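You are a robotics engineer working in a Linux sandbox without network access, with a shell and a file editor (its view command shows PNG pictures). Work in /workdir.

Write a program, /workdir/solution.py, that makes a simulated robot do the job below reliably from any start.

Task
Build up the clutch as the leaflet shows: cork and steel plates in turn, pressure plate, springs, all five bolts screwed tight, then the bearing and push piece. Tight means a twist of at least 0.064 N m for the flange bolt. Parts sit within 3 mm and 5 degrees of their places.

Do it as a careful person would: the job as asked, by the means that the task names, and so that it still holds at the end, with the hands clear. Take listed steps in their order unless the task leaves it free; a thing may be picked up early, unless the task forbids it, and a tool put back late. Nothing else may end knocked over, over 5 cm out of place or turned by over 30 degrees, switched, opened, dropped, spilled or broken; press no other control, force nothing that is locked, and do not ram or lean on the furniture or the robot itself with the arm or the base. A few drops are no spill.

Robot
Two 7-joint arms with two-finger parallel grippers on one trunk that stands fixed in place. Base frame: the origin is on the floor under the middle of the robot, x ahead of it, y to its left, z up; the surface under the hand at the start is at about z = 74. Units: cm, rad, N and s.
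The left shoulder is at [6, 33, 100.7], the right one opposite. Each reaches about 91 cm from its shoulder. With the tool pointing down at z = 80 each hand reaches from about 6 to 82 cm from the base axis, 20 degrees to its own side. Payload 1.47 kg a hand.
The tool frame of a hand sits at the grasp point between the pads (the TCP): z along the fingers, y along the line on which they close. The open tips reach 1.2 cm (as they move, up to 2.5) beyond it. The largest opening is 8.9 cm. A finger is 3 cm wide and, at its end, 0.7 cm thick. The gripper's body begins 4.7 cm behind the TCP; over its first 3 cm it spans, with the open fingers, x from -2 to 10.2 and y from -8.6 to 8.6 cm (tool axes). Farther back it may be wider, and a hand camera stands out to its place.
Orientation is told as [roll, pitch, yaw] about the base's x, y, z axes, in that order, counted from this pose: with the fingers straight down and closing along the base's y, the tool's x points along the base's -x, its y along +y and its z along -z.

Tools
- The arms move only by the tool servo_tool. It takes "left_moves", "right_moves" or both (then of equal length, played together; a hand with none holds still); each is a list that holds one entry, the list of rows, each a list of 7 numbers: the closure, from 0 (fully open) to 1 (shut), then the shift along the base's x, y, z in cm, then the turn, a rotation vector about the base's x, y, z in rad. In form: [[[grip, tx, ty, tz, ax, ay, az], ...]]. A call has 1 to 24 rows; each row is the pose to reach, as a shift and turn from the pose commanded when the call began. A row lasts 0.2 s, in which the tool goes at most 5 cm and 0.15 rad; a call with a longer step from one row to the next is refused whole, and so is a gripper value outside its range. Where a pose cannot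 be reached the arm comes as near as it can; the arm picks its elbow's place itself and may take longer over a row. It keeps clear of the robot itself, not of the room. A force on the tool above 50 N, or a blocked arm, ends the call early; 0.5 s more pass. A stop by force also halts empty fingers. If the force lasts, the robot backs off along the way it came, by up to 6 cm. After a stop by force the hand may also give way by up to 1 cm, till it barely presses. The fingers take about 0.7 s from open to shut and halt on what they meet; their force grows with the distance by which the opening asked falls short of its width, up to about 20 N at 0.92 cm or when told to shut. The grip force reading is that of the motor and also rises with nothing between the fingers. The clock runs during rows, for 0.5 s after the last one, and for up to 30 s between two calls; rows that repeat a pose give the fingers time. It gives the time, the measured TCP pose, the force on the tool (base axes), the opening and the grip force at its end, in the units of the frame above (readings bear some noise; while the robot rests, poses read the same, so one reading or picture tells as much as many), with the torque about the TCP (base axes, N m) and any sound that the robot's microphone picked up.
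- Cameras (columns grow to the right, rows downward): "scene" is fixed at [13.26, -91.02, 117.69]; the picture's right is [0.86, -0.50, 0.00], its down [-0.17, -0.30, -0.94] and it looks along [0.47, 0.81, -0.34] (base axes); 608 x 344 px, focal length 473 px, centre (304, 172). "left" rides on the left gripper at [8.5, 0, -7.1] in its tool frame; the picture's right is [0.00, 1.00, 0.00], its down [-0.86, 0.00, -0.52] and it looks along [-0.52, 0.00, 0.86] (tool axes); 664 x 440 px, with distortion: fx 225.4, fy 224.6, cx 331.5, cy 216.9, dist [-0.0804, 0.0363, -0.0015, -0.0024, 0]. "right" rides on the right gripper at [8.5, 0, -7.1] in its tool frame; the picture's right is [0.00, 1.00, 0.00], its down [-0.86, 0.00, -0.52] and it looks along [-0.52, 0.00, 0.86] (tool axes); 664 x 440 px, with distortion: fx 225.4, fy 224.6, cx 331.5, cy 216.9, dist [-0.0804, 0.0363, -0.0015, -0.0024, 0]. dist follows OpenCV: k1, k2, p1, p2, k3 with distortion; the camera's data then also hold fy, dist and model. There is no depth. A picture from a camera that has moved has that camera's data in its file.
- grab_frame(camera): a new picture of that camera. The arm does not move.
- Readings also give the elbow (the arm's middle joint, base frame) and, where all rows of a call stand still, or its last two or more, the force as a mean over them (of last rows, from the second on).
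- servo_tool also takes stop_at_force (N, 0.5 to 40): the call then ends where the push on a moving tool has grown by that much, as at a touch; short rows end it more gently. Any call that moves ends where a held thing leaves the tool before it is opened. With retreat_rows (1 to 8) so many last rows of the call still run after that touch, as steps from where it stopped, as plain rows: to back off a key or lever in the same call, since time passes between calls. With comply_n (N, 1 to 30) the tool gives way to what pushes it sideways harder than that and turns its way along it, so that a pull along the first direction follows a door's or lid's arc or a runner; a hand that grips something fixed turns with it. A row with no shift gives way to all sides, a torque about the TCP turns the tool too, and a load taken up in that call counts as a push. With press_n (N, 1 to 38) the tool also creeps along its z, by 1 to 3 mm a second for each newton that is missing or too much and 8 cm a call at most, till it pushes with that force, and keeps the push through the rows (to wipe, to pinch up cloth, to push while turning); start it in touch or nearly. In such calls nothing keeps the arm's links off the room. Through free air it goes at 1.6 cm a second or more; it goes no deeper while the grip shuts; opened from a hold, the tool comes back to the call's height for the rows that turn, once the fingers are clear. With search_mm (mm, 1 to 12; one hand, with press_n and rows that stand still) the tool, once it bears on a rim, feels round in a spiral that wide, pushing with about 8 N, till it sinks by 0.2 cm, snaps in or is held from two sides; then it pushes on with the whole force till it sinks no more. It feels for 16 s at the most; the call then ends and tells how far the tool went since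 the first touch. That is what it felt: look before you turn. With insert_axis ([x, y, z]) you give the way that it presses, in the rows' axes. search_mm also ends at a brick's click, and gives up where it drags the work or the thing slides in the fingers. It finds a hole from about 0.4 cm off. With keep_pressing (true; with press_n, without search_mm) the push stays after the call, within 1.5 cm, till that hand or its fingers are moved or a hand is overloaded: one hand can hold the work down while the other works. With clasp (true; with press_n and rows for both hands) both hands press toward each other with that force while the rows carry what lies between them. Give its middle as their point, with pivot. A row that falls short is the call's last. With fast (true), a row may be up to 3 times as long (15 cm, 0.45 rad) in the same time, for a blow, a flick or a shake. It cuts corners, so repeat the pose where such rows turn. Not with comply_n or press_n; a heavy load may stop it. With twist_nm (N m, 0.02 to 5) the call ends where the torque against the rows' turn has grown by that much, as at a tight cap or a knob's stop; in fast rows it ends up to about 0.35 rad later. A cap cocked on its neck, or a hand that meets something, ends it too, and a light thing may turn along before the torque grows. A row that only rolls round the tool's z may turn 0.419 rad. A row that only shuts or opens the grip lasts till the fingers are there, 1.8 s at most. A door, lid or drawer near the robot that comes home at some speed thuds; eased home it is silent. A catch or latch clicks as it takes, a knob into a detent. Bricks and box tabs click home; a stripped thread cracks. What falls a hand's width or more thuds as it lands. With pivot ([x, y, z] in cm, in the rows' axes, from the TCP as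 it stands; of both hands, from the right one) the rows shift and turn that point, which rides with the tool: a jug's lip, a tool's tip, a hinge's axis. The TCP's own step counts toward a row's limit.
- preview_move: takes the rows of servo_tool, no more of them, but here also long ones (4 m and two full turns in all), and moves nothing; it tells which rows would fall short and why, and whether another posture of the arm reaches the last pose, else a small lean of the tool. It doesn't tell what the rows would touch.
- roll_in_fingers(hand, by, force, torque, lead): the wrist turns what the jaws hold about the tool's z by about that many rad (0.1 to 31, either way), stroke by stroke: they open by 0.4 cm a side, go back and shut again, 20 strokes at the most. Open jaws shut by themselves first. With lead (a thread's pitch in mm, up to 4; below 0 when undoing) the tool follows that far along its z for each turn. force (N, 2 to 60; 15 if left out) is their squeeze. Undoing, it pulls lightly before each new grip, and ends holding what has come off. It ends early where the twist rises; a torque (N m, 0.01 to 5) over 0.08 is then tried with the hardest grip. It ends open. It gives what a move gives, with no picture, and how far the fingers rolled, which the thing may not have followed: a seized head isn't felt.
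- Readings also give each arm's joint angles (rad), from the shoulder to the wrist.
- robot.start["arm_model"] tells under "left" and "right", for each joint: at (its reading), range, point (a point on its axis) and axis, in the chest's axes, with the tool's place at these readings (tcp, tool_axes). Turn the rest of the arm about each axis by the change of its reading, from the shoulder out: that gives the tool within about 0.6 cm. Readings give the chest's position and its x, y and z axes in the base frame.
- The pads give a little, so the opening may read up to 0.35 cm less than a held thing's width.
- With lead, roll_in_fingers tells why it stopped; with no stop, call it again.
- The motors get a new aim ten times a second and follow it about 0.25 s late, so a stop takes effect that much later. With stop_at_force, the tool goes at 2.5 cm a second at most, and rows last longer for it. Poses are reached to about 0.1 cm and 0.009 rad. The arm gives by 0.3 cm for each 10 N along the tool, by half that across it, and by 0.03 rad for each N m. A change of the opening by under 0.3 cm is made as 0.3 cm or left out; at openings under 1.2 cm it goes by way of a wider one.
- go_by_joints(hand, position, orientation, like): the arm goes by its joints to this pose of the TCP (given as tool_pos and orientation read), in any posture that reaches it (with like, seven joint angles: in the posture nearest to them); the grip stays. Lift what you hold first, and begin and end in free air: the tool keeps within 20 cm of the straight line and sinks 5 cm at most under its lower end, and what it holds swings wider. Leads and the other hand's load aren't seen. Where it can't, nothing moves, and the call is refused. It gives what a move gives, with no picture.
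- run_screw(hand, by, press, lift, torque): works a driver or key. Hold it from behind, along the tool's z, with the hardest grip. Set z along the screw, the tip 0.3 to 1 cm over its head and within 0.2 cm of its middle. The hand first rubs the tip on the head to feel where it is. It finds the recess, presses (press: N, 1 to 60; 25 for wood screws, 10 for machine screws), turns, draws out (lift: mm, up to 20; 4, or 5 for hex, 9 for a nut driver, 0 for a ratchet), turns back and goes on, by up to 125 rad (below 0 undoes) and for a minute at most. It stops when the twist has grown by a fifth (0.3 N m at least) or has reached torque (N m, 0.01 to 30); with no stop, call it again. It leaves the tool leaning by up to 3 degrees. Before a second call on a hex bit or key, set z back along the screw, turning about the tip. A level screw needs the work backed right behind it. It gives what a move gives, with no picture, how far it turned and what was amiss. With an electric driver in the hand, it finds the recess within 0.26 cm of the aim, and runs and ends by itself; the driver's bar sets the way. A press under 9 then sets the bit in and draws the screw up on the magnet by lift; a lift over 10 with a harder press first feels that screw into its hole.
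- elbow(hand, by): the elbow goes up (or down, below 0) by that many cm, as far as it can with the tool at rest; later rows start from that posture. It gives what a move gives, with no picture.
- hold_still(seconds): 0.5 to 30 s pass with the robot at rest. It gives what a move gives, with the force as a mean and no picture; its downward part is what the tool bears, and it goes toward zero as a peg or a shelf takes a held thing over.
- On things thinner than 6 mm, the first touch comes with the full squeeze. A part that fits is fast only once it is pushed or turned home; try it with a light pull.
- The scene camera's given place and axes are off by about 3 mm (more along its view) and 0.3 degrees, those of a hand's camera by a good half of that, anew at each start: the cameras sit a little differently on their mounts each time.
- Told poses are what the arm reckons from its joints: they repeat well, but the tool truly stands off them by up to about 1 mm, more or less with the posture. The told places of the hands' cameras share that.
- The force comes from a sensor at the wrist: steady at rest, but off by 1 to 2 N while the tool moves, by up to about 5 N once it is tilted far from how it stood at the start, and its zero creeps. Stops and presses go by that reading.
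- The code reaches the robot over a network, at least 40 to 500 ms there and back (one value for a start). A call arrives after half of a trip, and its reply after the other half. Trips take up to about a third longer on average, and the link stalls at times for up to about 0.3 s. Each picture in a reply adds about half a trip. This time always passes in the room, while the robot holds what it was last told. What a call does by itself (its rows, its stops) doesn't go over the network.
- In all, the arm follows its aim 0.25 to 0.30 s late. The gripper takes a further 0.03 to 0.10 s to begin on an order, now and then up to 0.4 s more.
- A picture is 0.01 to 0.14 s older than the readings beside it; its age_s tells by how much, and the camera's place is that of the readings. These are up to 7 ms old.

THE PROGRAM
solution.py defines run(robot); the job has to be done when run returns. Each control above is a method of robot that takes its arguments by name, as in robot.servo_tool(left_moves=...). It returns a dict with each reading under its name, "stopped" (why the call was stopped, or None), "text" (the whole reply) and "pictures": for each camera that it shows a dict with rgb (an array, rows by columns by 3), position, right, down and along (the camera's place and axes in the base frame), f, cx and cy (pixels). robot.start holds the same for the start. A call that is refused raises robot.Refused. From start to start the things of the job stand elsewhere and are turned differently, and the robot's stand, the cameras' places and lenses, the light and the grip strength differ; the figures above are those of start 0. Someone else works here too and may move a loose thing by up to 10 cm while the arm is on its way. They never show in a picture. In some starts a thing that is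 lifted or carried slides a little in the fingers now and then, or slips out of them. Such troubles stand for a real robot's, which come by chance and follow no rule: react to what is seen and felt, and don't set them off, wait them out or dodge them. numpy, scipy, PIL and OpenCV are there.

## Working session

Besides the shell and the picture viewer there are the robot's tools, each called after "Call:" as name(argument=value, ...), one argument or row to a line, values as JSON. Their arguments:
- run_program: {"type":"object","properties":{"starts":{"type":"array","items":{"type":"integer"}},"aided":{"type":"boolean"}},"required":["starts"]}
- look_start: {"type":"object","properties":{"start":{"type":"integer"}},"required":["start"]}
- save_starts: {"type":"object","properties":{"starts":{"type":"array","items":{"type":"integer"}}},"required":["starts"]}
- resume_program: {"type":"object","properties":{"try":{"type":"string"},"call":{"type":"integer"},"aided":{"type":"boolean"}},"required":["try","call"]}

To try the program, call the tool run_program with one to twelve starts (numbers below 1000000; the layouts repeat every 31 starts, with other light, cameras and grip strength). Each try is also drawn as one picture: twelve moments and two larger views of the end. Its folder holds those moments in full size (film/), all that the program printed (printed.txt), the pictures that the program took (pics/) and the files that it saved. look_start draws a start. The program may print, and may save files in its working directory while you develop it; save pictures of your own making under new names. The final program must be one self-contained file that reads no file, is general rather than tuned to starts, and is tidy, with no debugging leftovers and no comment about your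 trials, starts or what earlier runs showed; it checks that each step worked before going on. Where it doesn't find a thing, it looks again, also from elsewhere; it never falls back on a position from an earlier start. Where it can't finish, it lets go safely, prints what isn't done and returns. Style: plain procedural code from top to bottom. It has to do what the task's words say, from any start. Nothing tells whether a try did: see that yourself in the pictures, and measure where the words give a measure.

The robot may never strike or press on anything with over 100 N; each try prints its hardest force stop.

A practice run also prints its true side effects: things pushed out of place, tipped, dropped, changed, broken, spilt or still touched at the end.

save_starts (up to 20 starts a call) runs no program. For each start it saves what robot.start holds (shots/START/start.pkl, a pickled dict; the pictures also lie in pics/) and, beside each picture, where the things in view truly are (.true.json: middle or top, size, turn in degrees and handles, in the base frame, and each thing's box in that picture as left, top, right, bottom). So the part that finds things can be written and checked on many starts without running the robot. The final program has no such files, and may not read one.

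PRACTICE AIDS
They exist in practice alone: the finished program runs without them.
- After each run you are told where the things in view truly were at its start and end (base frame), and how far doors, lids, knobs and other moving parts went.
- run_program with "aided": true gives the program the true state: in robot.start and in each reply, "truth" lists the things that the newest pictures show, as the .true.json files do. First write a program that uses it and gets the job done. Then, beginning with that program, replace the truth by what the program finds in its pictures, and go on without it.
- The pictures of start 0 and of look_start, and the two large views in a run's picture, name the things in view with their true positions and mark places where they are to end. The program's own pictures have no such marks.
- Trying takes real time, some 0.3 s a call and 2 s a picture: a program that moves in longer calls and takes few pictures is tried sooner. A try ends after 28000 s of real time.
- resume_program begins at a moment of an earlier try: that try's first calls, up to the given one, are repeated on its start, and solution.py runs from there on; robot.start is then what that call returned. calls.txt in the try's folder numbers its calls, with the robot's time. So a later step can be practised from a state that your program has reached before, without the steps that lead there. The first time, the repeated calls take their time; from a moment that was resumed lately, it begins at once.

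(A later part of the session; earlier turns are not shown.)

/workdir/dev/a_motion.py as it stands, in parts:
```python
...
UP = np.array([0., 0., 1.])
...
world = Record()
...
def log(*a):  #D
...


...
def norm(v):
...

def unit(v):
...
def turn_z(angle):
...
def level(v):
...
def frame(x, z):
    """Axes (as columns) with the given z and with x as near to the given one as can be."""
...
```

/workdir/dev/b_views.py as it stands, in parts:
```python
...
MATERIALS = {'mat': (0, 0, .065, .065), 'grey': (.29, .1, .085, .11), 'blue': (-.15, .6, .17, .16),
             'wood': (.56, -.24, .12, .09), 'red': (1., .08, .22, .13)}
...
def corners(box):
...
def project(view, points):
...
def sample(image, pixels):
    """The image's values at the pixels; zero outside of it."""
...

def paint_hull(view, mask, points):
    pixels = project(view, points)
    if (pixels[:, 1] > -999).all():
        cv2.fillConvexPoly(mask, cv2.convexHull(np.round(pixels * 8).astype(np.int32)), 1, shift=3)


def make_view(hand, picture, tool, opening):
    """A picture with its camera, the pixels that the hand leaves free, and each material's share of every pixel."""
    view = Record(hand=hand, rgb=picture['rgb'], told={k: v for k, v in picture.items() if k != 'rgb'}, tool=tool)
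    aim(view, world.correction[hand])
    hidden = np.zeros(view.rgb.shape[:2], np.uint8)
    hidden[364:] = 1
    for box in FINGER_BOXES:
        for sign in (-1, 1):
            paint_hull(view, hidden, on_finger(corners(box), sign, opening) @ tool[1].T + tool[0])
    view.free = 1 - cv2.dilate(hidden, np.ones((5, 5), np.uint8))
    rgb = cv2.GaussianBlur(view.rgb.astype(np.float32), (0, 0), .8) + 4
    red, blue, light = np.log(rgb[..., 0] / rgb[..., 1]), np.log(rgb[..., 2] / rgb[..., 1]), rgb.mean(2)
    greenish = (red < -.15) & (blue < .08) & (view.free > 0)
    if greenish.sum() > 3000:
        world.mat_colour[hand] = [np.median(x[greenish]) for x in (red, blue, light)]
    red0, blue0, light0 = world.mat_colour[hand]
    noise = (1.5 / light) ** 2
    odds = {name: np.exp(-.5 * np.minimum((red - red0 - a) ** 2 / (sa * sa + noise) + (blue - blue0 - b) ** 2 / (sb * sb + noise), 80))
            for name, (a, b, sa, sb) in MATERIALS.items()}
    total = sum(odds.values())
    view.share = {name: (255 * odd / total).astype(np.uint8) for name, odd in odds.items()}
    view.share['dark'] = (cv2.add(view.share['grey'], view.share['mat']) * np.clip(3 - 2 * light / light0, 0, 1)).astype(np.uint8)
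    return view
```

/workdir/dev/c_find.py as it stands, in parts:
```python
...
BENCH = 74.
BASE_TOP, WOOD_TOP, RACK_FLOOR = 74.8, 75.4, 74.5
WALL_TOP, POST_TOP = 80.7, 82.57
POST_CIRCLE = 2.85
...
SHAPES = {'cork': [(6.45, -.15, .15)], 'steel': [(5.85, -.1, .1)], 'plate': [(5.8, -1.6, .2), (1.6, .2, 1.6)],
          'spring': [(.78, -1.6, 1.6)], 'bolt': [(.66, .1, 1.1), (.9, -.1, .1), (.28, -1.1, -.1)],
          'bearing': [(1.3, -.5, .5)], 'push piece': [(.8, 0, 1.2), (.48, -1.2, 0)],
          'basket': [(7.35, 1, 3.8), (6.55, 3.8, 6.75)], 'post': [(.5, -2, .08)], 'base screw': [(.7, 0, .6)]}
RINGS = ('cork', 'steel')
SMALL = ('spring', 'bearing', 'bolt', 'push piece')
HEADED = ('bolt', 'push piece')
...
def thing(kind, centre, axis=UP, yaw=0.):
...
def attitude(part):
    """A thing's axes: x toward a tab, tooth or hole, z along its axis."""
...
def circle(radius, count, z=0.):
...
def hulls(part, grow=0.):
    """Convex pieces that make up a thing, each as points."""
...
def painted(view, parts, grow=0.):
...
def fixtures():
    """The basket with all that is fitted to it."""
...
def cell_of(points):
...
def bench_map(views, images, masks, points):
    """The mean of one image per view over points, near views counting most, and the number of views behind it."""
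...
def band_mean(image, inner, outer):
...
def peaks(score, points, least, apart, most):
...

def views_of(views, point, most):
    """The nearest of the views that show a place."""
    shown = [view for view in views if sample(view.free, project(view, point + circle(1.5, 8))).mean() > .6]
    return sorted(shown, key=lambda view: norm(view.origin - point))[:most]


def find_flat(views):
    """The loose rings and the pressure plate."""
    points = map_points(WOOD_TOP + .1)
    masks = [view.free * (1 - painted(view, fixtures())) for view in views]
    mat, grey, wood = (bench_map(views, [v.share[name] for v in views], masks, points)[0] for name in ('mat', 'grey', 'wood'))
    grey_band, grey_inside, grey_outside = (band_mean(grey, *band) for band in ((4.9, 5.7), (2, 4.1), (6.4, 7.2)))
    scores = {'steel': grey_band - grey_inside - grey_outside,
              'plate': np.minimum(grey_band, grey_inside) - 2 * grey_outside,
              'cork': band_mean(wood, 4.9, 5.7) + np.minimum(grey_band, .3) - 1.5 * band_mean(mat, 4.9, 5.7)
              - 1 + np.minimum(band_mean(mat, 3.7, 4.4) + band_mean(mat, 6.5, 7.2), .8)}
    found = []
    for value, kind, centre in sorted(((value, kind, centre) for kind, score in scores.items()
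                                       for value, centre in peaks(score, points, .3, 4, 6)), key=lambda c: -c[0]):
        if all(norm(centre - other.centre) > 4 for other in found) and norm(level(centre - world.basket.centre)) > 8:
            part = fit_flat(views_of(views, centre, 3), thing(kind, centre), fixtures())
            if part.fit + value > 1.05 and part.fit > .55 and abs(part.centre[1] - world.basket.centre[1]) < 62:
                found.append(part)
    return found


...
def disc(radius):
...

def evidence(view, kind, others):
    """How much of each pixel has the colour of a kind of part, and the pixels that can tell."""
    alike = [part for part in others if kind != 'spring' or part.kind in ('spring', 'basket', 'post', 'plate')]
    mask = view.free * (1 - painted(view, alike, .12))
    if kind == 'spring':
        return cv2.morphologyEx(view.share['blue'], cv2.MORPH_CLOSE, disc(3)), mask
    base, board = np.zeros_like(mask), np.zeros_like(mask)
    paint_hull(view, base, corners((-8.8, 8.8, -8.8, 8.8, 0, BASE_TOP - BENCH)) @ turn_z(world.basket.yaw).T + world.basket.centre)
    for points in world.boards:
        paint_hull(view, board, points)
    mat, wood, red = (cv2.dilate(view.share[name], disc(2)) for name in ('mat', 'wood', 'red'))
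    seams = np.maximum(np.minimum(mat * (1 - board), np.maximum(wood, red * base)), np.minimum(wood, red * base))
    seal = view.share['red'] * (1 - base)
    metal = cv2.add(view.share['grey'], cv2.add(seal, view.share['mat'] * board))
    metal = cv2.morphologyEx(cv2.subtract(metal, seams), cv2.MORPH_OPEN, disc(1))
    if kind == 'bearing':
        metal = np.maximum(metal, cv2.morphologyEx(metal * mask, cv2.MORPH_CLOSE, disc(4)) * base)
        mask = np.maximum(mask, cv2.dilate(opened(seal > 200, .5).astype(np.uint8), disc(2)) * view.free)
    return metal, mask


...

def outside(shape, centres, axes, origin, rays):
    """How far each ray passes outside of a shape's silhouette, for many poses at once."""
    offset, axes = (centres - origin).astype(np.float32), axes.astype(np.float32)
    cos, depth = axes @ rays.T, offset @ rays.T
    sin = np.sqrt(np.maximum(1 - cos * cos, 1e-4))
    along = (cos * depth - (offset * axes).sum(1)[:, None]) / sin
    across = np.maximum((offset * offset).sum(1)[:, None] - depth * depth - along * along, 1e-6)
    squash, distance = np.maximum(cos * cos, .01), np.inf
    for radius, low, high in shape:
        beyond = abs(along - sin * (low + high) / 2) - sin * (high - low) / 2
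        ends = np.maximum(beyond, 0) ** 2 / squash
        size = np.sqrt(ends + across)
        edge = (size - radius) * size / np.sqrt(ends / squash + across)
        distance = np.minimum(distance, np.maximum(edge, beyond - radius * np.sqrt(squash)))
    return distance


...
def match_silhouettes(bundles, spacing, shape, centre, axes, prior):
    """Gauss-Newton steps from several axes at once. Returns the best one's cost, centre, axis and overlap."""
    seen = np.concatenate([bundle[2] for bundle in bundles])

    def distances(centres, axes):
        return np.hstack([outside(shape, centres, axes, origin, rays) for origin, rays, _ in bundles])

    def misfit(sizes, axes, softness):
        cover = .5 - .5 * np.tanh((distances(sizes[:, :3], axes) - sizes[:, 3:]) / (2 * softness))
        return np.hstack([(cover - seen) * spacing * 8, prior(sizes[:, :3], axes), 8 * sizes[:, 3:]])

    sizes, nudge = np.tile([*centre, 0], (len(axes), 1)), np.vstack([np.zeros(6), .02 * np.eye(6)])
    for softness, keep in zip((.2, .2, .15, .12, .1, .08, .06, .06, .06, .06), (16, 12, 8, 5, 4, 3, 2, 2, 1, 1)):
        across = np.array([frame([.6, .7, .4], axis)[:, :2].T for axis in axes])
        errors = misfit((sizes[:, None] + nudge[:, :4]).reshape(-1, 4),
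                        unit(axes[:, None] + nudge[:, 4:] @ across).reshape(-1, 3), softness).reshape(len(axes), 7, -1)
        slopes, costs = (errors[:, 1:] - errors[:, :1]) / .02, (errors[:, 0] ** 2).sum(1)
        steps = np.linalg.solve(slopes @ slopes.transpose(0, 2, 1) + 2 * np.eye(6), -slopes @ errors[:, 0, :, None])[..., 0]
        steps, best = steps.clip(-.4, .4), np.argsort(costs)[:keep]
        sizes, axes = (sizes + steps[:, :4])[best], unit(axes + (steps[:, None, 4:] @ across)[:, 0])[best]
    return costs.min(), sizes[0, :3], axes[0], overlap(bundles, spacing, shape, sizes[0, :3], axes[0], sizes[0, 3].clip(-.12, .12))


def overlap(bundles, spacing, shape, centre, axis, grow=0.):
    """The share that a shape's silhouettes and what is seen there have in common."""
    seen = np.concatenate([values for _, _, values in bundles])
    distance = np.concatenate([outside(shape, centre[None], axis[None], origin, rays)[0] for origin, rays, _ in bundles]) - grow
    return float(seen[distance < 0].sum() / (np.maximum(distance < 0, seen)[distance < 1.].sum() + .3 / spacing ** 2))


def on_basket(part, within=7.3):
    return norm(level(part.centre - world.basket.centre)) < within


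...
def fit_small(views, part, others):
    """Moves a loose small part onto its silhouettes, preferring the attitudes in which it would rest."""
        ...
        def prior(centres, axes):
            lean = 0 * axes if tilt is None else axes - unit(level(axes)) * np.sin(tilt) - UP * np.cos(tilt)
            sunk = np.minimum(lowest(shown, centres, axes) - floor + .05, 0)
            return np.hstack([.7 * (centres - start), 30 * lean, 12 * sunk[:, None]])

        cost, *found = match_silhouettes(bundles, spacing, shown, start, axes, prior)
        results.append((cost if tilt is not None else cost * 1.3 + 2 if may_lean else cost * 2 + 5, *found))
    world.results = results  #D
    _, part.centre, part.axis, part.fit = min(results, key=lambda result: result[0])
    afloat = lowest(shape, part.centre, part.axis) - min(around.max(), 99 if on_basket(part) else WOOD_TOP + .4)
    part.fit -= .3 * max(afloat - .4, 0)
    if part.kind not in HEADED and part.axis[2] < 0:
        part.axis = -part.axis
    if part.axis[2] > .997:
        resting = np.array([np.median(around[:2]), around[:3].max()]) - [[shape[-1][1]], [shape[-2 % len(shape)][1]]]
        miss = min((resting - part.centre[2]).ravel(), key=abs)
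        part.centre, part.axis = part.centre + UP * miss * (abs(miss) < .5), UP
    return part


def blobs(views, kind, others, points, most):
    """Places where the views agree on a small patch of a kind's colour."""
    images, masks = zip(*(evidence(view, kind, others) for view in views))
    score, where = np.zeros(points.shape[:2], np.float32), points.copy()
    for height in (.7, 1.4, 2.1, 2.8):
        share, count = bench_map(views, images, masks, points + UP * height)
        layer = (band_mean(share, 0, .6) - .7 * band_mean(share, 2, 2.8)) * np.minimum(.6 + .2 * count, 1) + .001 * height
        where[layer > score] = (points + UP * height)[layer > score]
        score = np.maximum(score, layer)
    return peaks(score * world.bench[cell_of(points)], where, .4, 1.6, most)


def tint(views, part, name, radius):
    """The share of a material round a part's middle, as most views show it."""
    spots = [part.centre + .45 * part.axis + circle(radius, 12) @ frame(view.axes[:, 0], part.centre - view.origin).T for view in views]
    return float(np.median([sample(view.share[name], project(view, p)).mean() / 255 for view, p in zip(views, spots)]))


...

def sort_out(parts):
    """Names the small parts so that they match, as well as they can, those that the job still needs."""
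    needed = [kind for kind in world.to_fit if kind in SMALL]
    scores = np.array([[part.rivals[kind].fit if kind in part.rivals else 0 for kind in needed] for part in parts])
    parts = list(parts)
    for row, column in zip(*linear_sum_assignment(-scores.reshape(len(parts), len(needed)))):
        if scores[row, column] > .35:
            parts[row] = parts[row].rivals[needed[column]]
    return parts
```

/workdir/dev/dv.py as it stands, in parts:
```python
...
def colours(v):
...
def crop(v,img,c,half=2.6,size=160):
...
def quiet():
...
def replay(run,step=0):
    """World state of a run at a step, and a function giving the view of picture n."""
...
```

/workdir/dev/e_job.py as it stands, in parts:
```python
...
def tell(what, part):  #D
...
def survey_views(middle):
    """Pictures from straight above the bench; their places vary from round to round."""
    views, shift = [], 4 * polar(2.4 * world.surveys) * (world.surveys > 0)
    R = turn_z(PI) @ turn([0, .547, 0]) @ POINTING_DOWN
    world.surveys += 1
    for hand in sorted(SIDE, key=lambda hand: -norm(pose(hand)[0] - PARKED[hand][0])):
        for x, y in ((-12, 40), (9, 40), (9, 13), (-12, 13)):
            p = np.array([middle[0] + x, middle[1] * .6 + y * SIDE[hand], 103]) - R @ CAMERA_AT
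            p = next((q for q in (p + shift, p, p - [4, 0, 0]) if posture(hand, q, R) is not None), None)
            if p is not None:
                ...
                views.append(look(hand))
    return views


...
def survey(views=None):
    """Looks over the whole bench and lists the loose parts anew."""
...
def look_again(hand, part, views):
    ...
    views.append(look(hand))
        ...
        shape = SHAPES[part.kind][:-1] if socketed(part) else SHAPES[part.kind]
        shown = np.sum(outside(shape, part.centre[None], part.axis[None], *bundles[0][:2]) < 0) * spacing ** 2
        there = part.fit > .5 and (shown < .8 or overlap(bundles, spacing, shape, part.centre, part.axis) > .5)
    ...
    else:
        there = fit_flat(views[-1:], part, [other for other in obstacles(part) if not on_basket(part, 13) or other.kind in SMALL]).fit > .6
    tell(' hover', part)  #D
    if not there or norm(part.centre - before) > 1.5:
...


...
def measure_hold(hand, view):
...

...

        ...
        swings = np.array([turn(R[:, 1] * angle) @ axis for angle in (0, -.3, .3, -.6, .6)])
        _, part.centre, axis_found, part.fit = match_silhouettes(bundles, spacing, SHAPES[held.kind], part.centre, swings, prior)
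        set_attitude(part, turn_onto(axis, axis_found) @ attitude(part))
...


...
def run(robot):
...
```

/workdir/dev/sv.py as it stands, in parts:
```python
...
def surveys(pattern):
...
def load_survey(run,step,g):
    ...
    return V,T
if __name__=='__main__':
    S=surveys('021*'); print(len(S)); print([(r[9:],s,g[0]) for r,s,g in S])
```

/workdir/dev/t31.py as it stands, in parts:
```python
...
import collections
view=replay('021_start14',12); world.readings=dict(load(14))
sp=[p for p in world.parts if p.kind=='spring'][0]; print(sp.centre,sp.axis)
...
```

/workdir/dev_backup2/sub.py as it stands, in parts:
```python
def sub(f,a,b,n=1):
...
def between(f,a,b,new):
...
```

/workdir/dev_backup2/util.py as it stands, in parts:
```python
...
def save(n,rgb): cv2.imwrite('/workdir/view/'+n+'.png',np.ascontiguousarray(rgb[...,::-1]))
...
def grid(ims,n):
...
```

View /workdir/view/a.png

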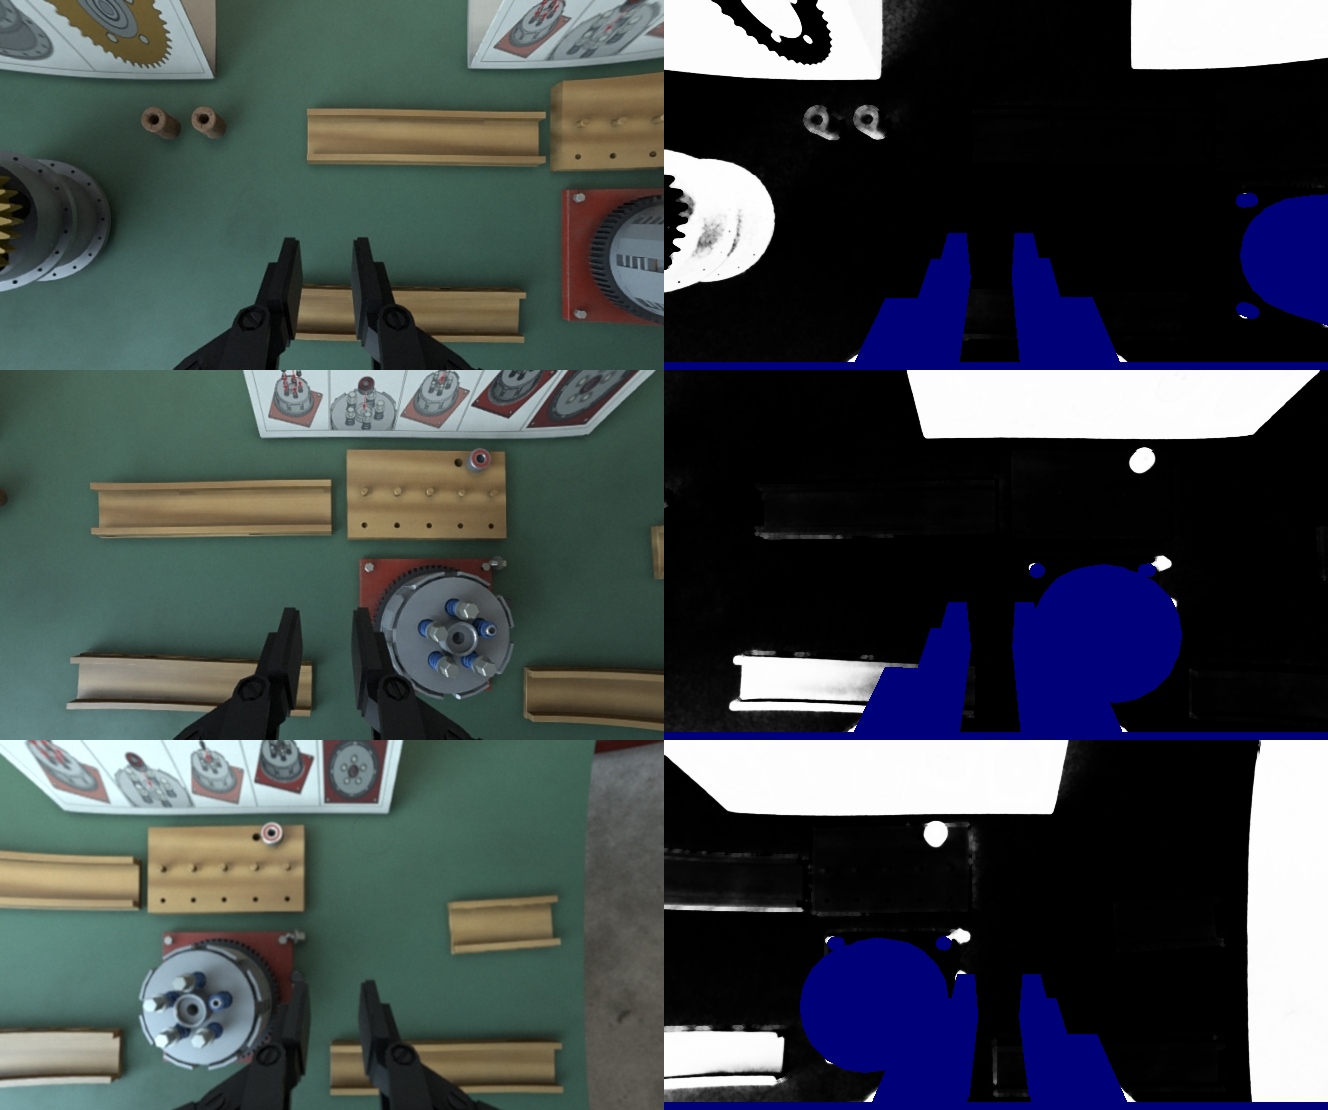

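```bash
cd /workdir/dev; rm -f ../view/a.png; grep -nE "(seen|hover) bearing" ../runs/021_start{21,4}/log.txt | sed -E 's/.*log.txt:[0-9]+://; s/, / /g' | cut -c1-130; cat > t34.py <<'E'
from sv import *
ims=[]
def show(run,step,c,pics):
    view=replay(run,step)
    for n in pics:
        v=view(n); c=np.array(c,float)
        if sample(v.free,project(v,c+circle(.5,4))).mean()<.5: continue
        im,mask=evidence(v,'bearing',fixtures()+[o for o in world.parts if o.kind not in SMALL])
        e=np.dstack([im*mask,im*mask,np.maximum(im*mask,(1-mask)*120)]).astype(np.uint8)
        a=crop(v,v.rgb,c,2.8,150); cv2.putText(a,run[9:]+':'+str(n),(3,14),0,.5,(255,255,0),1)
        ims.append(np.vstack([a,crop(v,colours(v),c,2.8,150),crop(v,e,c,2.8,150)]))
show('021_start21',4,(44.4,-.4,76.1),[52,53,54,62,63,64])
show('021_start21',18,(45.9,-.2,75),[217,218,219])
show('021_start4',18,(52.2,-8.2,75.3),[181,182,183])
show('021_start17',4,(45,3.7,76.2),[34,38,42])
show('021_start6',17,(49.4,29.3,75.9),[152,154,155,156])
show('021_start14',12,(81.4,17.1,74.5),[96,97,102,103])
save('a',grid(ims[:20],10))
E
python t34.py
```

```text
338  seen bearing [44.33 -0.51 76.64] tilt 89 yaw 0 fit 0.77 pic 53 TRUTH [0.07 0.11 -0.54] yaw 79 tilt 13
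345  hover bearing [44.47 -0.61 77.19] tilt 89 yaw 0 fit 0.71 pic 54 TRUTH [-0.07 0.21 -1.09] yaw 79 tilt 13
404  seen bearing [44.56 -0.17 76.23] tilt 0 yaw 0 fit 0.89 pic 63 TRUTH [0.14 -0.03 -0.13] yaw 83 tilt 11
408  hover bearing [44.53 -0.17 76.18] tilt 31 yaw 0 fit 0.90 pic 64 TRUTH [0.17 -0.03 -0.08] yaw 83 tilt 11
414  hover bearing [44.53 -0.17 76.16] tilt 31 yaw 0 fit 0.91 pic 65 TRUTH [0.17 -0.03 -0.06] yaw 83 tilt 11
460  seen bearing [45.93 -0.15 75.36] tilt 21 yaw 0 fit 0.89 pic 73 TRUTH [0.07 -0.05 -0.36] yaw 62 tilt 0
464  hover bearing [45.94 -0.13 75.34] tilt 20 yaw 0 fit 0.90 pic 74 TRUTH [0.06 -0.07 -0.34] yaw 62 tilt 0
2546  seen bearing [45.88 -0.2 75.33] tilt 23 yaw 0 fit 0.76 pic 218 TRUTH [0.12 -0.0 -0.33] yaw 62 tilt 0
2551  hover bearing [45.89 -0.22 75.33] tilt 23 yaw 0 fit 0.80 pic 219 TRUTH [0.11 0.02 -0.33] yaw 62 tilt 0
2597  seen bearing [47.38 -2.81 75.0] tilt 0 yaw 0 fit 0.73 pic 227 TRUTH [0.12 0.01 0.0] yaw 106 tilt 0
2603  hover bearing [47.42 -2.87 75.0] tilt 0 yaw 0 fit 0.77 pic 228 TRUTH [0.08 0.07 0.0] yaw 106 tilt 0
2114  seen bearing [52.24 -8.41 75.3] tilt 0 yaw 0 fit 0.70 pic 182 TRUTH [-0.04 0.21 -0.0] yaw 168 tilt 0
2119  hover bearing [52.28 -7.91 75.24] tilt 89 yaw 0 fit 0.55 pic 183 TRUTH [-0.08 -0.29 0.06] yaw 168 tilt 0
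2266  seen bearing [52.2 -8.25 75.3] tilt 0 yaw 0 fit 0.74 pic 217 TRUTH [0.0 0.05 -0.0] yaw 168 tilt 0
2272  hover bearing [52.19 -8.33 75.29] tilt 26 yaw 0 fit 0.76 pic 218 TRUTH [0.01 0.13 0.01] yaw 168 tilt 0
```

View /workdir/view/a.png

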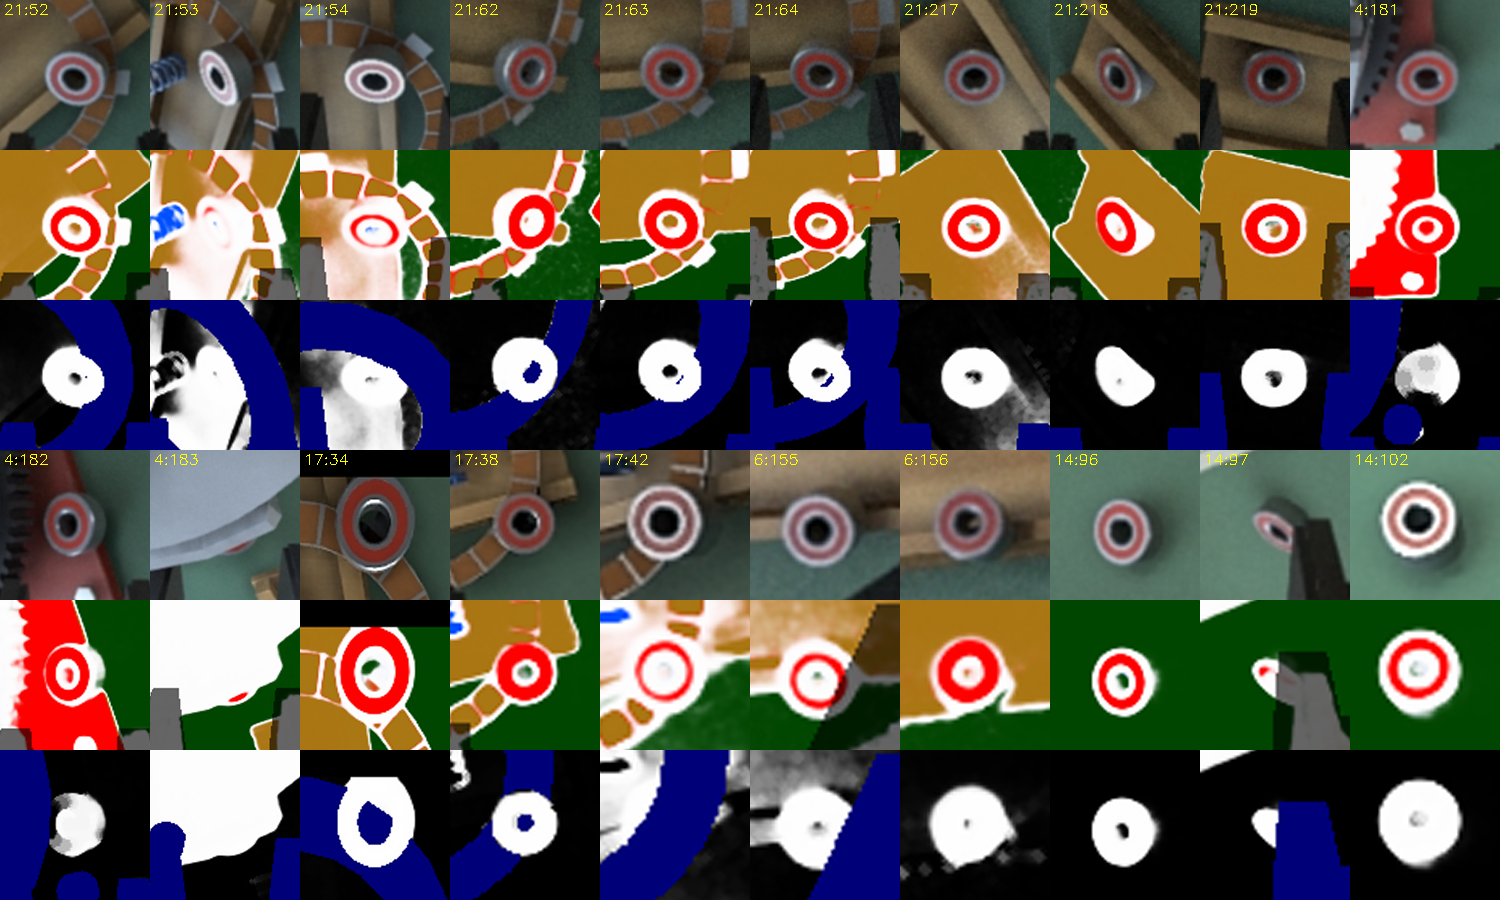

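```bash
cd /workdir; cp -r dev dev_backup3; cd dev; cat sub.py; rm -f ../view/a.png; cat > t35.py <<'E'
from sv import *
ims=[]
def show(run,step,c,pics):
    view=replay(run,step)
    for n in pics:
        v=view(n); c=np.array(c,float)
        if sample(v.free,project(v,c+circle(.5,4))).mean()<.5: continue
        per=v.told['f']/((c-v.origin)@v.axes[:,2])
        rgb=cv2.GaussianBlur(v.rgb.astype(np.float32),(0,0),.6)
        red=(rgb[...,0]-rgb[...,1])/(rgb[...,0]+rgb[...,1]+30)
        t=cv2.morphologyEx(red,cv2.MORPH_TOPHAT,disc(.33*per+.8))
        e=(np.clip(t/.2,0,1)*255).astype(np.uint8); e2=(np.clip((t-.02)/.06,0,1)*255).astype(np.uint8)
        a=crop(v,v.rgb,c,2.8,150); cv2.putText(a,run[9:]+':'+str(n),(3,14),0,.5,(255,255,0),1)
        ims.append(np.vstack([a,crop(v,np.dstack([e]*3),c,2.8,150),crop(v,np.dstack([e2]*3),c,2.8,150)]))
show('021_start21',4,(44.4,-.4,76.1),[46,49,50,52,53,54,62])
show('021_start21',18,(45.9,-.2,75),[218,219])
show('021_start4',18,(52.2,-8.2,75.3),[181,182,185,186,187,189])
show('021_start17',4,(45,3.7,76.2),[34,38,41,42])
show('021_start6',17,(49.4,29.3,75.9),[154,155,156])
show('021_start14',12,(81.4,17.1,74.5),[96,97,102,103])
save('a',grid(ims[:20],10))
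E
python t35.py; grep -i bearing all_truth.txt | head -3
```

```text
def sub(f,a,b,n=1):
    s=open(f).read(); assert s.count(a)>=1,(f,a); open(f,'w').write(s.replace(a,b) if n==0 else s.replace(a,b,n))
def between(f,a,b,new):
    s=open(f).read(); i=s.index(a); j=s.index(b,i+1) if b else len(s); open(f,'w').write(s[:i]+new+s[j:])
A,B,C,D,J='a_motion.py','b_views.py','c_find.py','d_plan.py','e_job.py'
    release bearing [44.4, 30.4, 74.5] [2.6, 2.6, 1.0] 103.0 180 [74.0, 75.0] 
    release bearing [73.5, 17.5, 75.7] [2.6, 2.6, 1.0] 56.0 42 [74.1, 77.3] 
    release bearing [70.5, 6.6, 75.0] [2.6, 2.6, 1.0] 24.0 0 [74.5, 75.5] 
```

View /workdir/view/a.png

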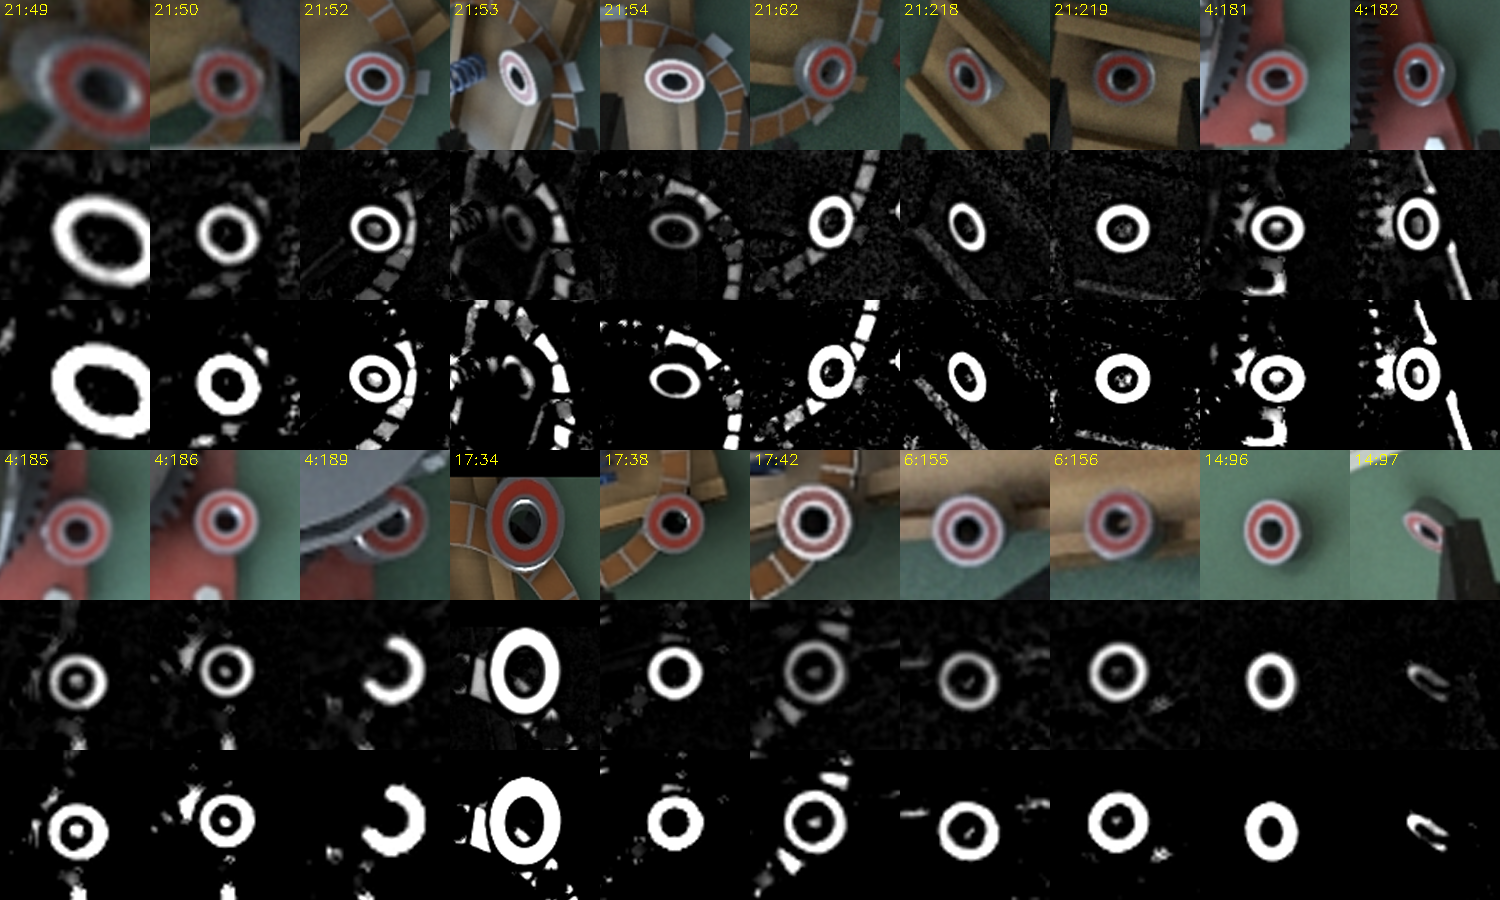

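```bash
cd /workdir/dev; grep -i bearing all_truth.txt | awk '{print $5 $10}' | tr '\n' ' '; head -3 all_truth.txt
```

```text
74.5]180 75.7]42 75.0]0 74.5]0 75.3]0 74.5]0 75.9]0 75.9]0 75.0]0 76.1]0 75.5]31 76.2]14 75.3]116 75.3]90 74.5]0 74.5]180 74.5]180 76.2]0 75.3]90 75.2]49 74.5]0 76.1]13 74.5]0 76.2]0 74.5]0 75.6]16 75.9]0 75.0]0 75.0]0 76.2]0 74.5]0 --- 0 [40.18, 23.03, 107.33] [46.73, -14.76, 103.27] [0.0, 0.0, 100.7] [ 13.26 -91.02 117.69]
    clutch spring [69.4, 17.7, 77.3] [1.6, 1.6, 3.2] 104.0 0 [75.7, 78.9] 
    clutch spring [52.5, -22.0, 76.1] [1.6, 1.6, 3.2] -119.0 0 [74.5, 77.7] 
```

```bash
cd /workdir/dev; python - <<'E'
from sub import *
between(B,"def paint_hull","def make_view",'''def paint_hull(view, mask, points):
    pixels = project(view, points[(points - view.origin) @ view.axes[:, 2] > .5]).clip(-20000, 20000)
    if len(pixels):
        cv2.fillConvexPoly(mask, cv2.convexHull(np.round(pixels * 8).astype(np.int32)), 1, shift=3)


''')
sub(B,"    return view","""    r, g, b = np.moveaxis(rgb / np.exp([red0 + MATERIALS['grey'][0], 0, blue0 + MATERIALS['grey'][1]], dtype=np.float32), -1, 0)
    view.crimson = (255 * np.clip(np.minimum(r - g, r - 2 * g + b) / (r + g + 30), 0, 1)).astype(np.uint8)
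    return view""")
between(C,"def views_of","def find_flat",'''def views_of(views, point, most, screens=()):
    """The nearest of the views that show a place."""
    shown = [view for view in views if sample(view.free * (1 - painted(view, screens)), project(view, point + circle(1., 8))).mean() > .55]
    return sorted(shown, key=lambda view: norm(view.origin - point))[:most]


''')
between(C,"def evidence","def outside",'''def broad(mask, radius):
    """The part of a mask that discs of this radius fit into, and a little more."""
    core = cv2.distanceTransform(np.uint8(mask), cv2.DIST_L2, 5) > radius
    return np.uint8(cv2.distanceTransform(np.uint8(~core), cv2.DIST_L2, 5) < 1.25 * radius + 1)


def top_of(part):
    return hulls(part)[..., 2].max()


def plain_top(view, plate):
    """The pixels that show the even top of the pressure plate."""
    inside, cut = np.zeros_like(view.free), np.zeros_like(view.free)
    cups = circle(POST_CIRCLE, 5, .2)[:, None] + circle(1.05, 12)
    for mask, points in ((inside, circle(5.55, 30, .2)), (cut, np.r_[circle(1.8, 20, .2), circle(1.8, 20, 1.7)]), *((cut, cup) for cup in cups)):
        paint_hull(view, mask, points @ attitude(plate).T + plate.centre)
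    return inside * (1 - cut)


def metal_in(view, per_cm):
    """How much each pixel looks like bare or blackened metal."""
    base, board = np.zeros_like(view.free), np.zeros_like(view.free)
    paint_hull(view, base, corners((-8.8, 8.8, -8.8, 8.8, 0, BASE_TOP - BENCH)) @ turn_z(world.basket.yaw).T + world.basket.centre)
    for points in world.boards:
        paint_hull(view, board, points)
    mat, wood, red = (cv2.dilate(view.share[name], disc(2)) for name in ('mat', 'wood', 'red'))
    seams = np.maximum(np.minimum(mat * (1 - board), np.maximum(wood, red * base)), np.minimum(wood, red * base))
    metal = cv2.add(view.share['grey'], cv2.add(view.share['red'] * (1 - base), view.share['mat'] * board))
    return cv2.morphologyEx(cv2.subtract(metal, seams), cv2.MORPH_OPEN, disc(1))


def evidence(view, kind, others, target):
    """How much each pixel looks like a kind of part that lies near a target, and the pixels that can tell."""
    per_cm = view.told['f'] / max((target - view.origin) @ view.axes[:, 2], 9)
    if kind in ('spring', 'bearing'):
        screens = [part for part in others if part.kind == kind or (part.kind not in SMALL + RINGS and top_of(part) > target[2])]
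        mask = view.free * (1 - painted(view, screens, .12))
        if kind == 'spring':
            return cv2.morphologyEx(view.share['blue'], cv2.MORPH_CLOSE, disc(3)), mask
        seal = cv2.morphologyEx(view.crimson, cv2.MORPH_TOPHAT, disc(.33 * per_cm + .8))
        return np.uint8(255 * np.clip((seal - 4.) / np.maximum(.55 * cv2.dilate(seal, disc(2)), 16), 0, 1)), mask
    metal, mask = metal_in(view, per_cm), view.free * (1 - painted(view, [part for part in others if part.kind != 'cork'], .12))
    corks = painted(view, [part for part in others if part.kind == 'cork'], .12)
    mask *= (1 - broad(metal * mask * (1 - corks) > 128, 1.9 * per_cm)) * (1 - corks * (1 - broad(metal > 128, .55 * per_cm)))
    for plate in others:
        if plate.kind == 'plate' and plate.centre[2] < target[2]:
            top = plain_top(view, plate) * view.free * (1 - painted(view, [part for part in others if top_of(part) > plate.centre[2] + 1 and part is not plate], .2))
            if top.sum() > 200:
                light = cv2.cvtColor(view.rgb, cv2.COLOR_RGB2GRAY)
                even = cv2.medianBlur(np.where(top, light, np.median(light[top > 0])).astype(np.uint8), 2 * int(2.2 * per_cm) + 1)
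                odd = np.uint8(255 * np.clip(abs(np.log((light + 10.) / (even + 10.))) / .13 - 1, 0, 1)) * top
                metal, mask = np.where(top, cv2.morphologyEx(odd, cv2.MORPH_CLOSE, disc(.3 * per_cm)), metal), mask | top
    return metal, mask


def plain_behind(points, rays):
    """Whether rays through these points end on the bench, rather than on the leaflet or beyond the edge."""
    return world.bench[cell_of(points + rays * (BENCH - points[..., 2:]) / np.minimum(rays[..., 2:], -.1))]


def rays_round(views, part, others):
    """For each view its origin, rays through the space round a part, and what they see; and the rays' spacing."""
    reach = .9 + max(np.hypot(r, max(-low, high)) for r, low, high in SHAPES[part.kind])
    grid = np.dstack(np.mgrid[-1:1:35j, -1:1:35j]).reshape(-1, 2) * reach
    grid, bundles = grid[norm(grid) <= reach], []
    for view in views:
        points = part.centre + grid @ frame(view.axes[:, 0], part.centre - view.origin)[:, :2].T
        values, seen = (sample(image, project(view, points)) for image in evidence(view, part.kind, others, part.centre))
        bundles.append((view.origin, unit(points - view.origin)[seen > .5].astype(np.float32), values[seen > .5] / 255))
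    return bundles, reach / 17


''')
sub(C,"def metal_in(view, per_cm):","def metal_in(view):"); sub(C,"metal_in(view, per_cm)","metal_in(view)")
sub(C,'''    """How far each ray passes outside of a shape's silhouette, for many poses at once."""
''','''    """How far each ray passes outside of a shape's silhouette, for many poses at once. Of a bearing, only the seal counts."""
    if shape is SHAPES['bearing']:
        facing = (unit(origin - centres) * axes).sum(1, keepdims=True)
        return abs(outside([(.87, 0, 0)], centres + .5 * np.sign(facing) * axes, axes, origin, rays)) - .3 * np.minimum(abs(facing), .7)
''')
between(C,"def overlap","def on_basket",'''def overlap(bundles, spacing, shape, centre, axis, grow=0.):
    """The share that a shape's silhouettes and what is seen there have in common, and the area of them that is in sight."""
    seen = np.concatenate([values for _, _, values in bundles])
    distance = np.concatenate([outside(shape, centre[None], axis[None], origin, rays)[0] for origin, rays, _ in bundles]) - grow
    union = np.maximum(distance < 0, seen)[distance < (.3 if shape is SHAPES['bearing'] else 1)].sum() + .3 / spacing ** 2
    return float(seen[distance < 0].sum() / union), np.sum(distance < 0) * spacing ** 2


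''')
sub(C,"return costs.min(), sizes[0, :3], axes[0], overlap(","return costs.min(), sizes[0, :3], axes[0], *overlap(")
sub(C,"Returns the best one's cost, centre, axis and overlap.","Returns the best one's cost, centre, axis, overlap and area in sight.")
sub(C,"_, part.centre, part.axis, part.fit = min(results","_, part.centre, part.axis, part.fit, area = min(results")
sub(C,"part.fit -= .3 * max(afloat - .4, 0)","part.fit -= .3 * max(afloat - .4, 0) + .15 * max(3 - area, 0)")
sub(J,"_, part.centre, axis_found, part.fit = match","_, part.centre, axis_found, part.fit, _ = match")
between(J,"        shown = np.sum(outside(","    else:\n        there = fit_flat",'''        common, area = overlap(bundles, spacing, shape, part.centre, part.axis)
        there = part.fit > .45 and (area < 1 or common > .35)
        log('   last view', area, common)  #D
''')
between(C,"def blobs","def tint",'''def blobs(views, kind, others, points, most):
    """Places where the views agree on a small patch that looks like a kind of part."""
    images, masks = zip(*(evidence(view, kind, others, points.mean((0, 1)) + 2 * UP) for view in views))
    if kind == 'bearing':
        images = [cv2.morphologyEx(image, cv2.MORPH_CLOSE, disc(.8 * view.told['f'] / (view.origin - points[0, 0])[2])) for view, image in zip(views, images)]
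    score, where = np.zeros(points.shape[:2], np.float32), points.copy()
    for height in (.7, 1.4, 2.1, 2.8):
        share, count = bench_map(views, images, masks, points + UP * height)
        middle = band_mean(share, 0, .7) / np.maximum(band_mean(np.float32(count > 0), 0, .7), .6)
        layer = (middle - .7 * band_mean(share, 2, 2.8)) * np.minimum(.6 + .2 * count, 1) + .001 * height
        where[layer > score] = (points + UP * height)[layer > score]
        score = np.maximum(score, layer)
    return peaks(score * world.bench[cell_of(points)], where, .15 if kind == 'bearing' else .4, 1.6, most)


''')
between(C,"def tint","def sort_out",'''def darkness(views, part):
    """How much of a part's head is dark, as most views show it."""
    spots = [part.centre + .45 * part.axis + circle(.3, 12) @ frame(view.axes[:, 0], part.centre - view.origin).T for view in views]
    return float(np.median([sample(view.share['dark'], project(view, p)).mean() / 255 for view, p in zip(views, spots)]))


def identify(views, centre, kinds, others):
    """The small part of one of these kinds that best explains a patch."""
    parts = [fit_small(views, thing(kind, centre), others) for kind in kinds]
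    for part in parts:
        part.rivals, dark = dict(zip(kinds, parts)), darkness(views, part)
        part.fit -= .25 * max({'bolt': dark - .5, 'push piece': .7 - dark}.get(part.kind, 0), 0)
    return max(parts, key=lambda part: part.fit)


def find_small(views, others, points):
    """The loose small parts over some points of the bench or of the fitted plate."""
    found, screens = [], [world.basket] * int(points[0, 0, 2] < WALL_TOP)
    for kinds, most in ((('spring',), 8), (('bearing',), 4), (HEADED, 12)):
        for _, centre in blobs(views, kinds[0], others + found, points, most):
            near = views_of(views, centre, 4, screens)
            if near and all(norm(centre - other.centre) > 1.2 for other in found):
                part = identify(near, centre, kinds, others + found)
                apart = all(norm(part.centre - other.centre) > 1.1 for other in found)
                if part.fit > .45 and apart and not (on_basket(part, 6.6) and part.centre[2] < WALL_TOP):
                    found.append(part)
    return found


''')
E
cat > bench.py <<'E'
"""bench.py PATTERN [per-run] : survey benchmark"""
from sv import *
import sys, multiprocessing as mp
quiet(); cv2.setNumThreads(1)
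def one(x):
    r,s,g=x; V,T=load_survey(r,s,g); t0=time.time(); survey(V); dt=time.time()-t0
    P=[p for p in world.parts if p.kind in SMALL]; out=[]; used=set()
    T=[t for t in T if not (norm(level(np.array(t['centre'])-world.basket.centre))<3.2 and t['centre'][2]>80)]
    for t in T:
        d=[norm(p.centre-t['centre']) for p in P]+[9]; k=int(np.argmin(d))
        if d[k]>1.3: out.append('MISS %s%s'%(t['kind'][:3],t['centre'])); continue
        p=P[k]; used.add(k); tilt=np.degrees(np.arccos(p.axis[2])); tt=t['tilt'] if p.kind in HEADED else min(t['tilt'],180-t['tilt'])
        if p.kind!=t['kind']: out.append('KIND %s%s'%(t['kind'][:3],t['centre']))
        elif p.kind=='bearing' or d[k]>.5 or abs(tilt-tt)>20 or p.fit<.55: out.append('%s e%.2f t%d/%d f%.2f'%(p.kind[:3],d[k],tilt,tt,p.fit))
    for kind in SMALL:
        Q=sorted([p for p in P if p.kind==kind],key=lambda p:-p.fit); n=world.to_fit.count(kind)
        out+=['XTRA %s%s %.2f'%(kind[:3],(p.centre-level(world.basket.centre)).round(0).astype(int).tolist(),p.fit) for p in Q[n:]]
        out+=['low %s%s %.2f'%(kind[:3],(p.centre-level(world.basket.centre)).round(0).astype(int).tolist(),p.fit) for p in Q[:n] if p.fit<.55]
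        if len(Q)<n: out.append('SHORT %s'%kind)
    return '%s/%d/%d %.0fs '%(r[1:3]+r[9:].rjust(3,'_'),s,g[0],dt)+' | '.join(out).replace(', ',' ')
if __name__=='__main__':
    S=surveys(sys.argv[1]); per=int(sys.argv[2]) if len(sys.argv)>2 else 99; X=[]
    for r in sorted({x[0] for x in S}):
        L=[x for x in S if x[0]==r]; X+=[L[k] for k in sorted(set(np.linspace(0,len(L)-1,min(per,len(L))).round().astype(int)))]
    with mp.Pool(2) as pool:
        for line in pool.imap(one,X): print(line,flush=True)
E
export OMP_NUM_THREADS=1 OPENBLAS_NUM_THREADS=1; python bench.py '021*' 3
```

```text
21__0/0/1 8s bea e0.07 t0/0 f0.57 | XTRA bol[-6 17 75] 0.54 | XTRA pus[-7 44 75] 0.56
21__0/13/90 4s bea e0.08 t0/0 f0.50 | low bea[-12 30 74] 0.50
21__0/14/103 4s bea e0.02 t0/0 f0.73
21_10/0/1 8s bea e0.06 t30/31 f0.67
21_10/8/52 5s bea e0.05 t0/0 f0.69
21_10/19/137 4s 
21_14/3/23 7s spr e0.53 t64/90 f0.77 | bea e0.08 t0/0 f0.54 | low bea[25 27 74] 0.54
21_14/12/128 5s bea e0.11 t0/0 f0.70 | XTRA bea[-7 7 74] 0.51
21_14/12/185 4s bea e0.08 t0/0 f0.55 | low bea[25 27 74] 0.55
21_16/0/1 8s spr e1.12 t0/0 f0.81 | KIND bea[41.4 10.8 74.5] | SHORT bearing | XTRA bol[-20 25 75] 0.69
21_16/8/43 6s bea e0.02 t0/0 f0.68
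21_16/18/122 4s bea e0.04 t0/0 f0.64
21_17/0/1 7s bea e0.14 t0/0 f0.65
21_17/18/156 4s MISS bea[5.2 -53.0 1.3] | SHORT bearing
21_17/18/228 3s MISS bea[5.2 -53.0 1.3] | SHORT bearing
21_21/0/1 7s spr e0.72 t0/0 f0.81 | bea e0.20 t0/13 f0.63 | pus e0.14 t0/0 f0.54 | low pus[-10 3 75] 0.54
21_21/5/90 5s bea e0.16 t0/0 f0.70 | pus e0.12 t0/0 f0.53 | low pus[-10 3 75] 0.53
21_21/19/233 4s XTRA spr[-21 11 76] 0.85
21_23/0/1 6s bea e0.04 t0/0 f0.73 | MISS pus[41.0 -14.1 75.2] | SHORT push piece
21_23/16/130 4s bea e0.13 t0/0 f0.69 | pus e0.26 t88/90 f0.54 | low pus[-23 6 75] 0.54
21_23/18/169 3s bea e0.09 t0/0 f0.69
21_24/0/1 8s bea e0.17 t0/0 f0.67
21_24/15/99 4s bea e0.20 t0/0 f0.67
21_24/17/128 3s bea e0.17 t0/0 f0.72
21__3/0/1 8s bea e0.14 t0/0 f0.63 | XTRA bol[-9 14 75] 0.54
21__3/6/50 7s bea e0.18 t0/0 f0.60 | XTRA bol[15 -21 76] 0.57 | XTRA pus[2 -48 75] 0.59
21__3/17/131 4s bea e0.16 t0/0 f0.64
21__4/0/1 7s bea e0.13 t0/0 f0.58
21__4/7/83 5s bea e0.07 t0/0 f0.54 | low bea[-4 -8 75] 0.54
21__4/18/210 3s bea e0.14 t0/0 f0.63
21__6/0/1 8s bea e0.02 t0/0 f0.66 | XTRA bol[-4 44 75] 0.54
21__6/17/151 4s bea e0.02 t0/0 f0.69
21__6/17/227 3s MISS bea[49.4 29.3 75.9] | SHORT bearing
21__7/0/1 7s spr e0.92 t0/0 f0.87 | bea e0.01 t0/0 f0.69 | KIND pus[59.2 -9.3 75.2]
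21__7/17/138 4s bea e0.02 t0/0 f0.68 | KIND pus[59.2 -9.3 75.2] | low bol[3 -9 76] 0.47
21__7/19/197 4s MISS pus[59.2 -9.3 75.2] | low pus[3 -9 77] 0.54
```

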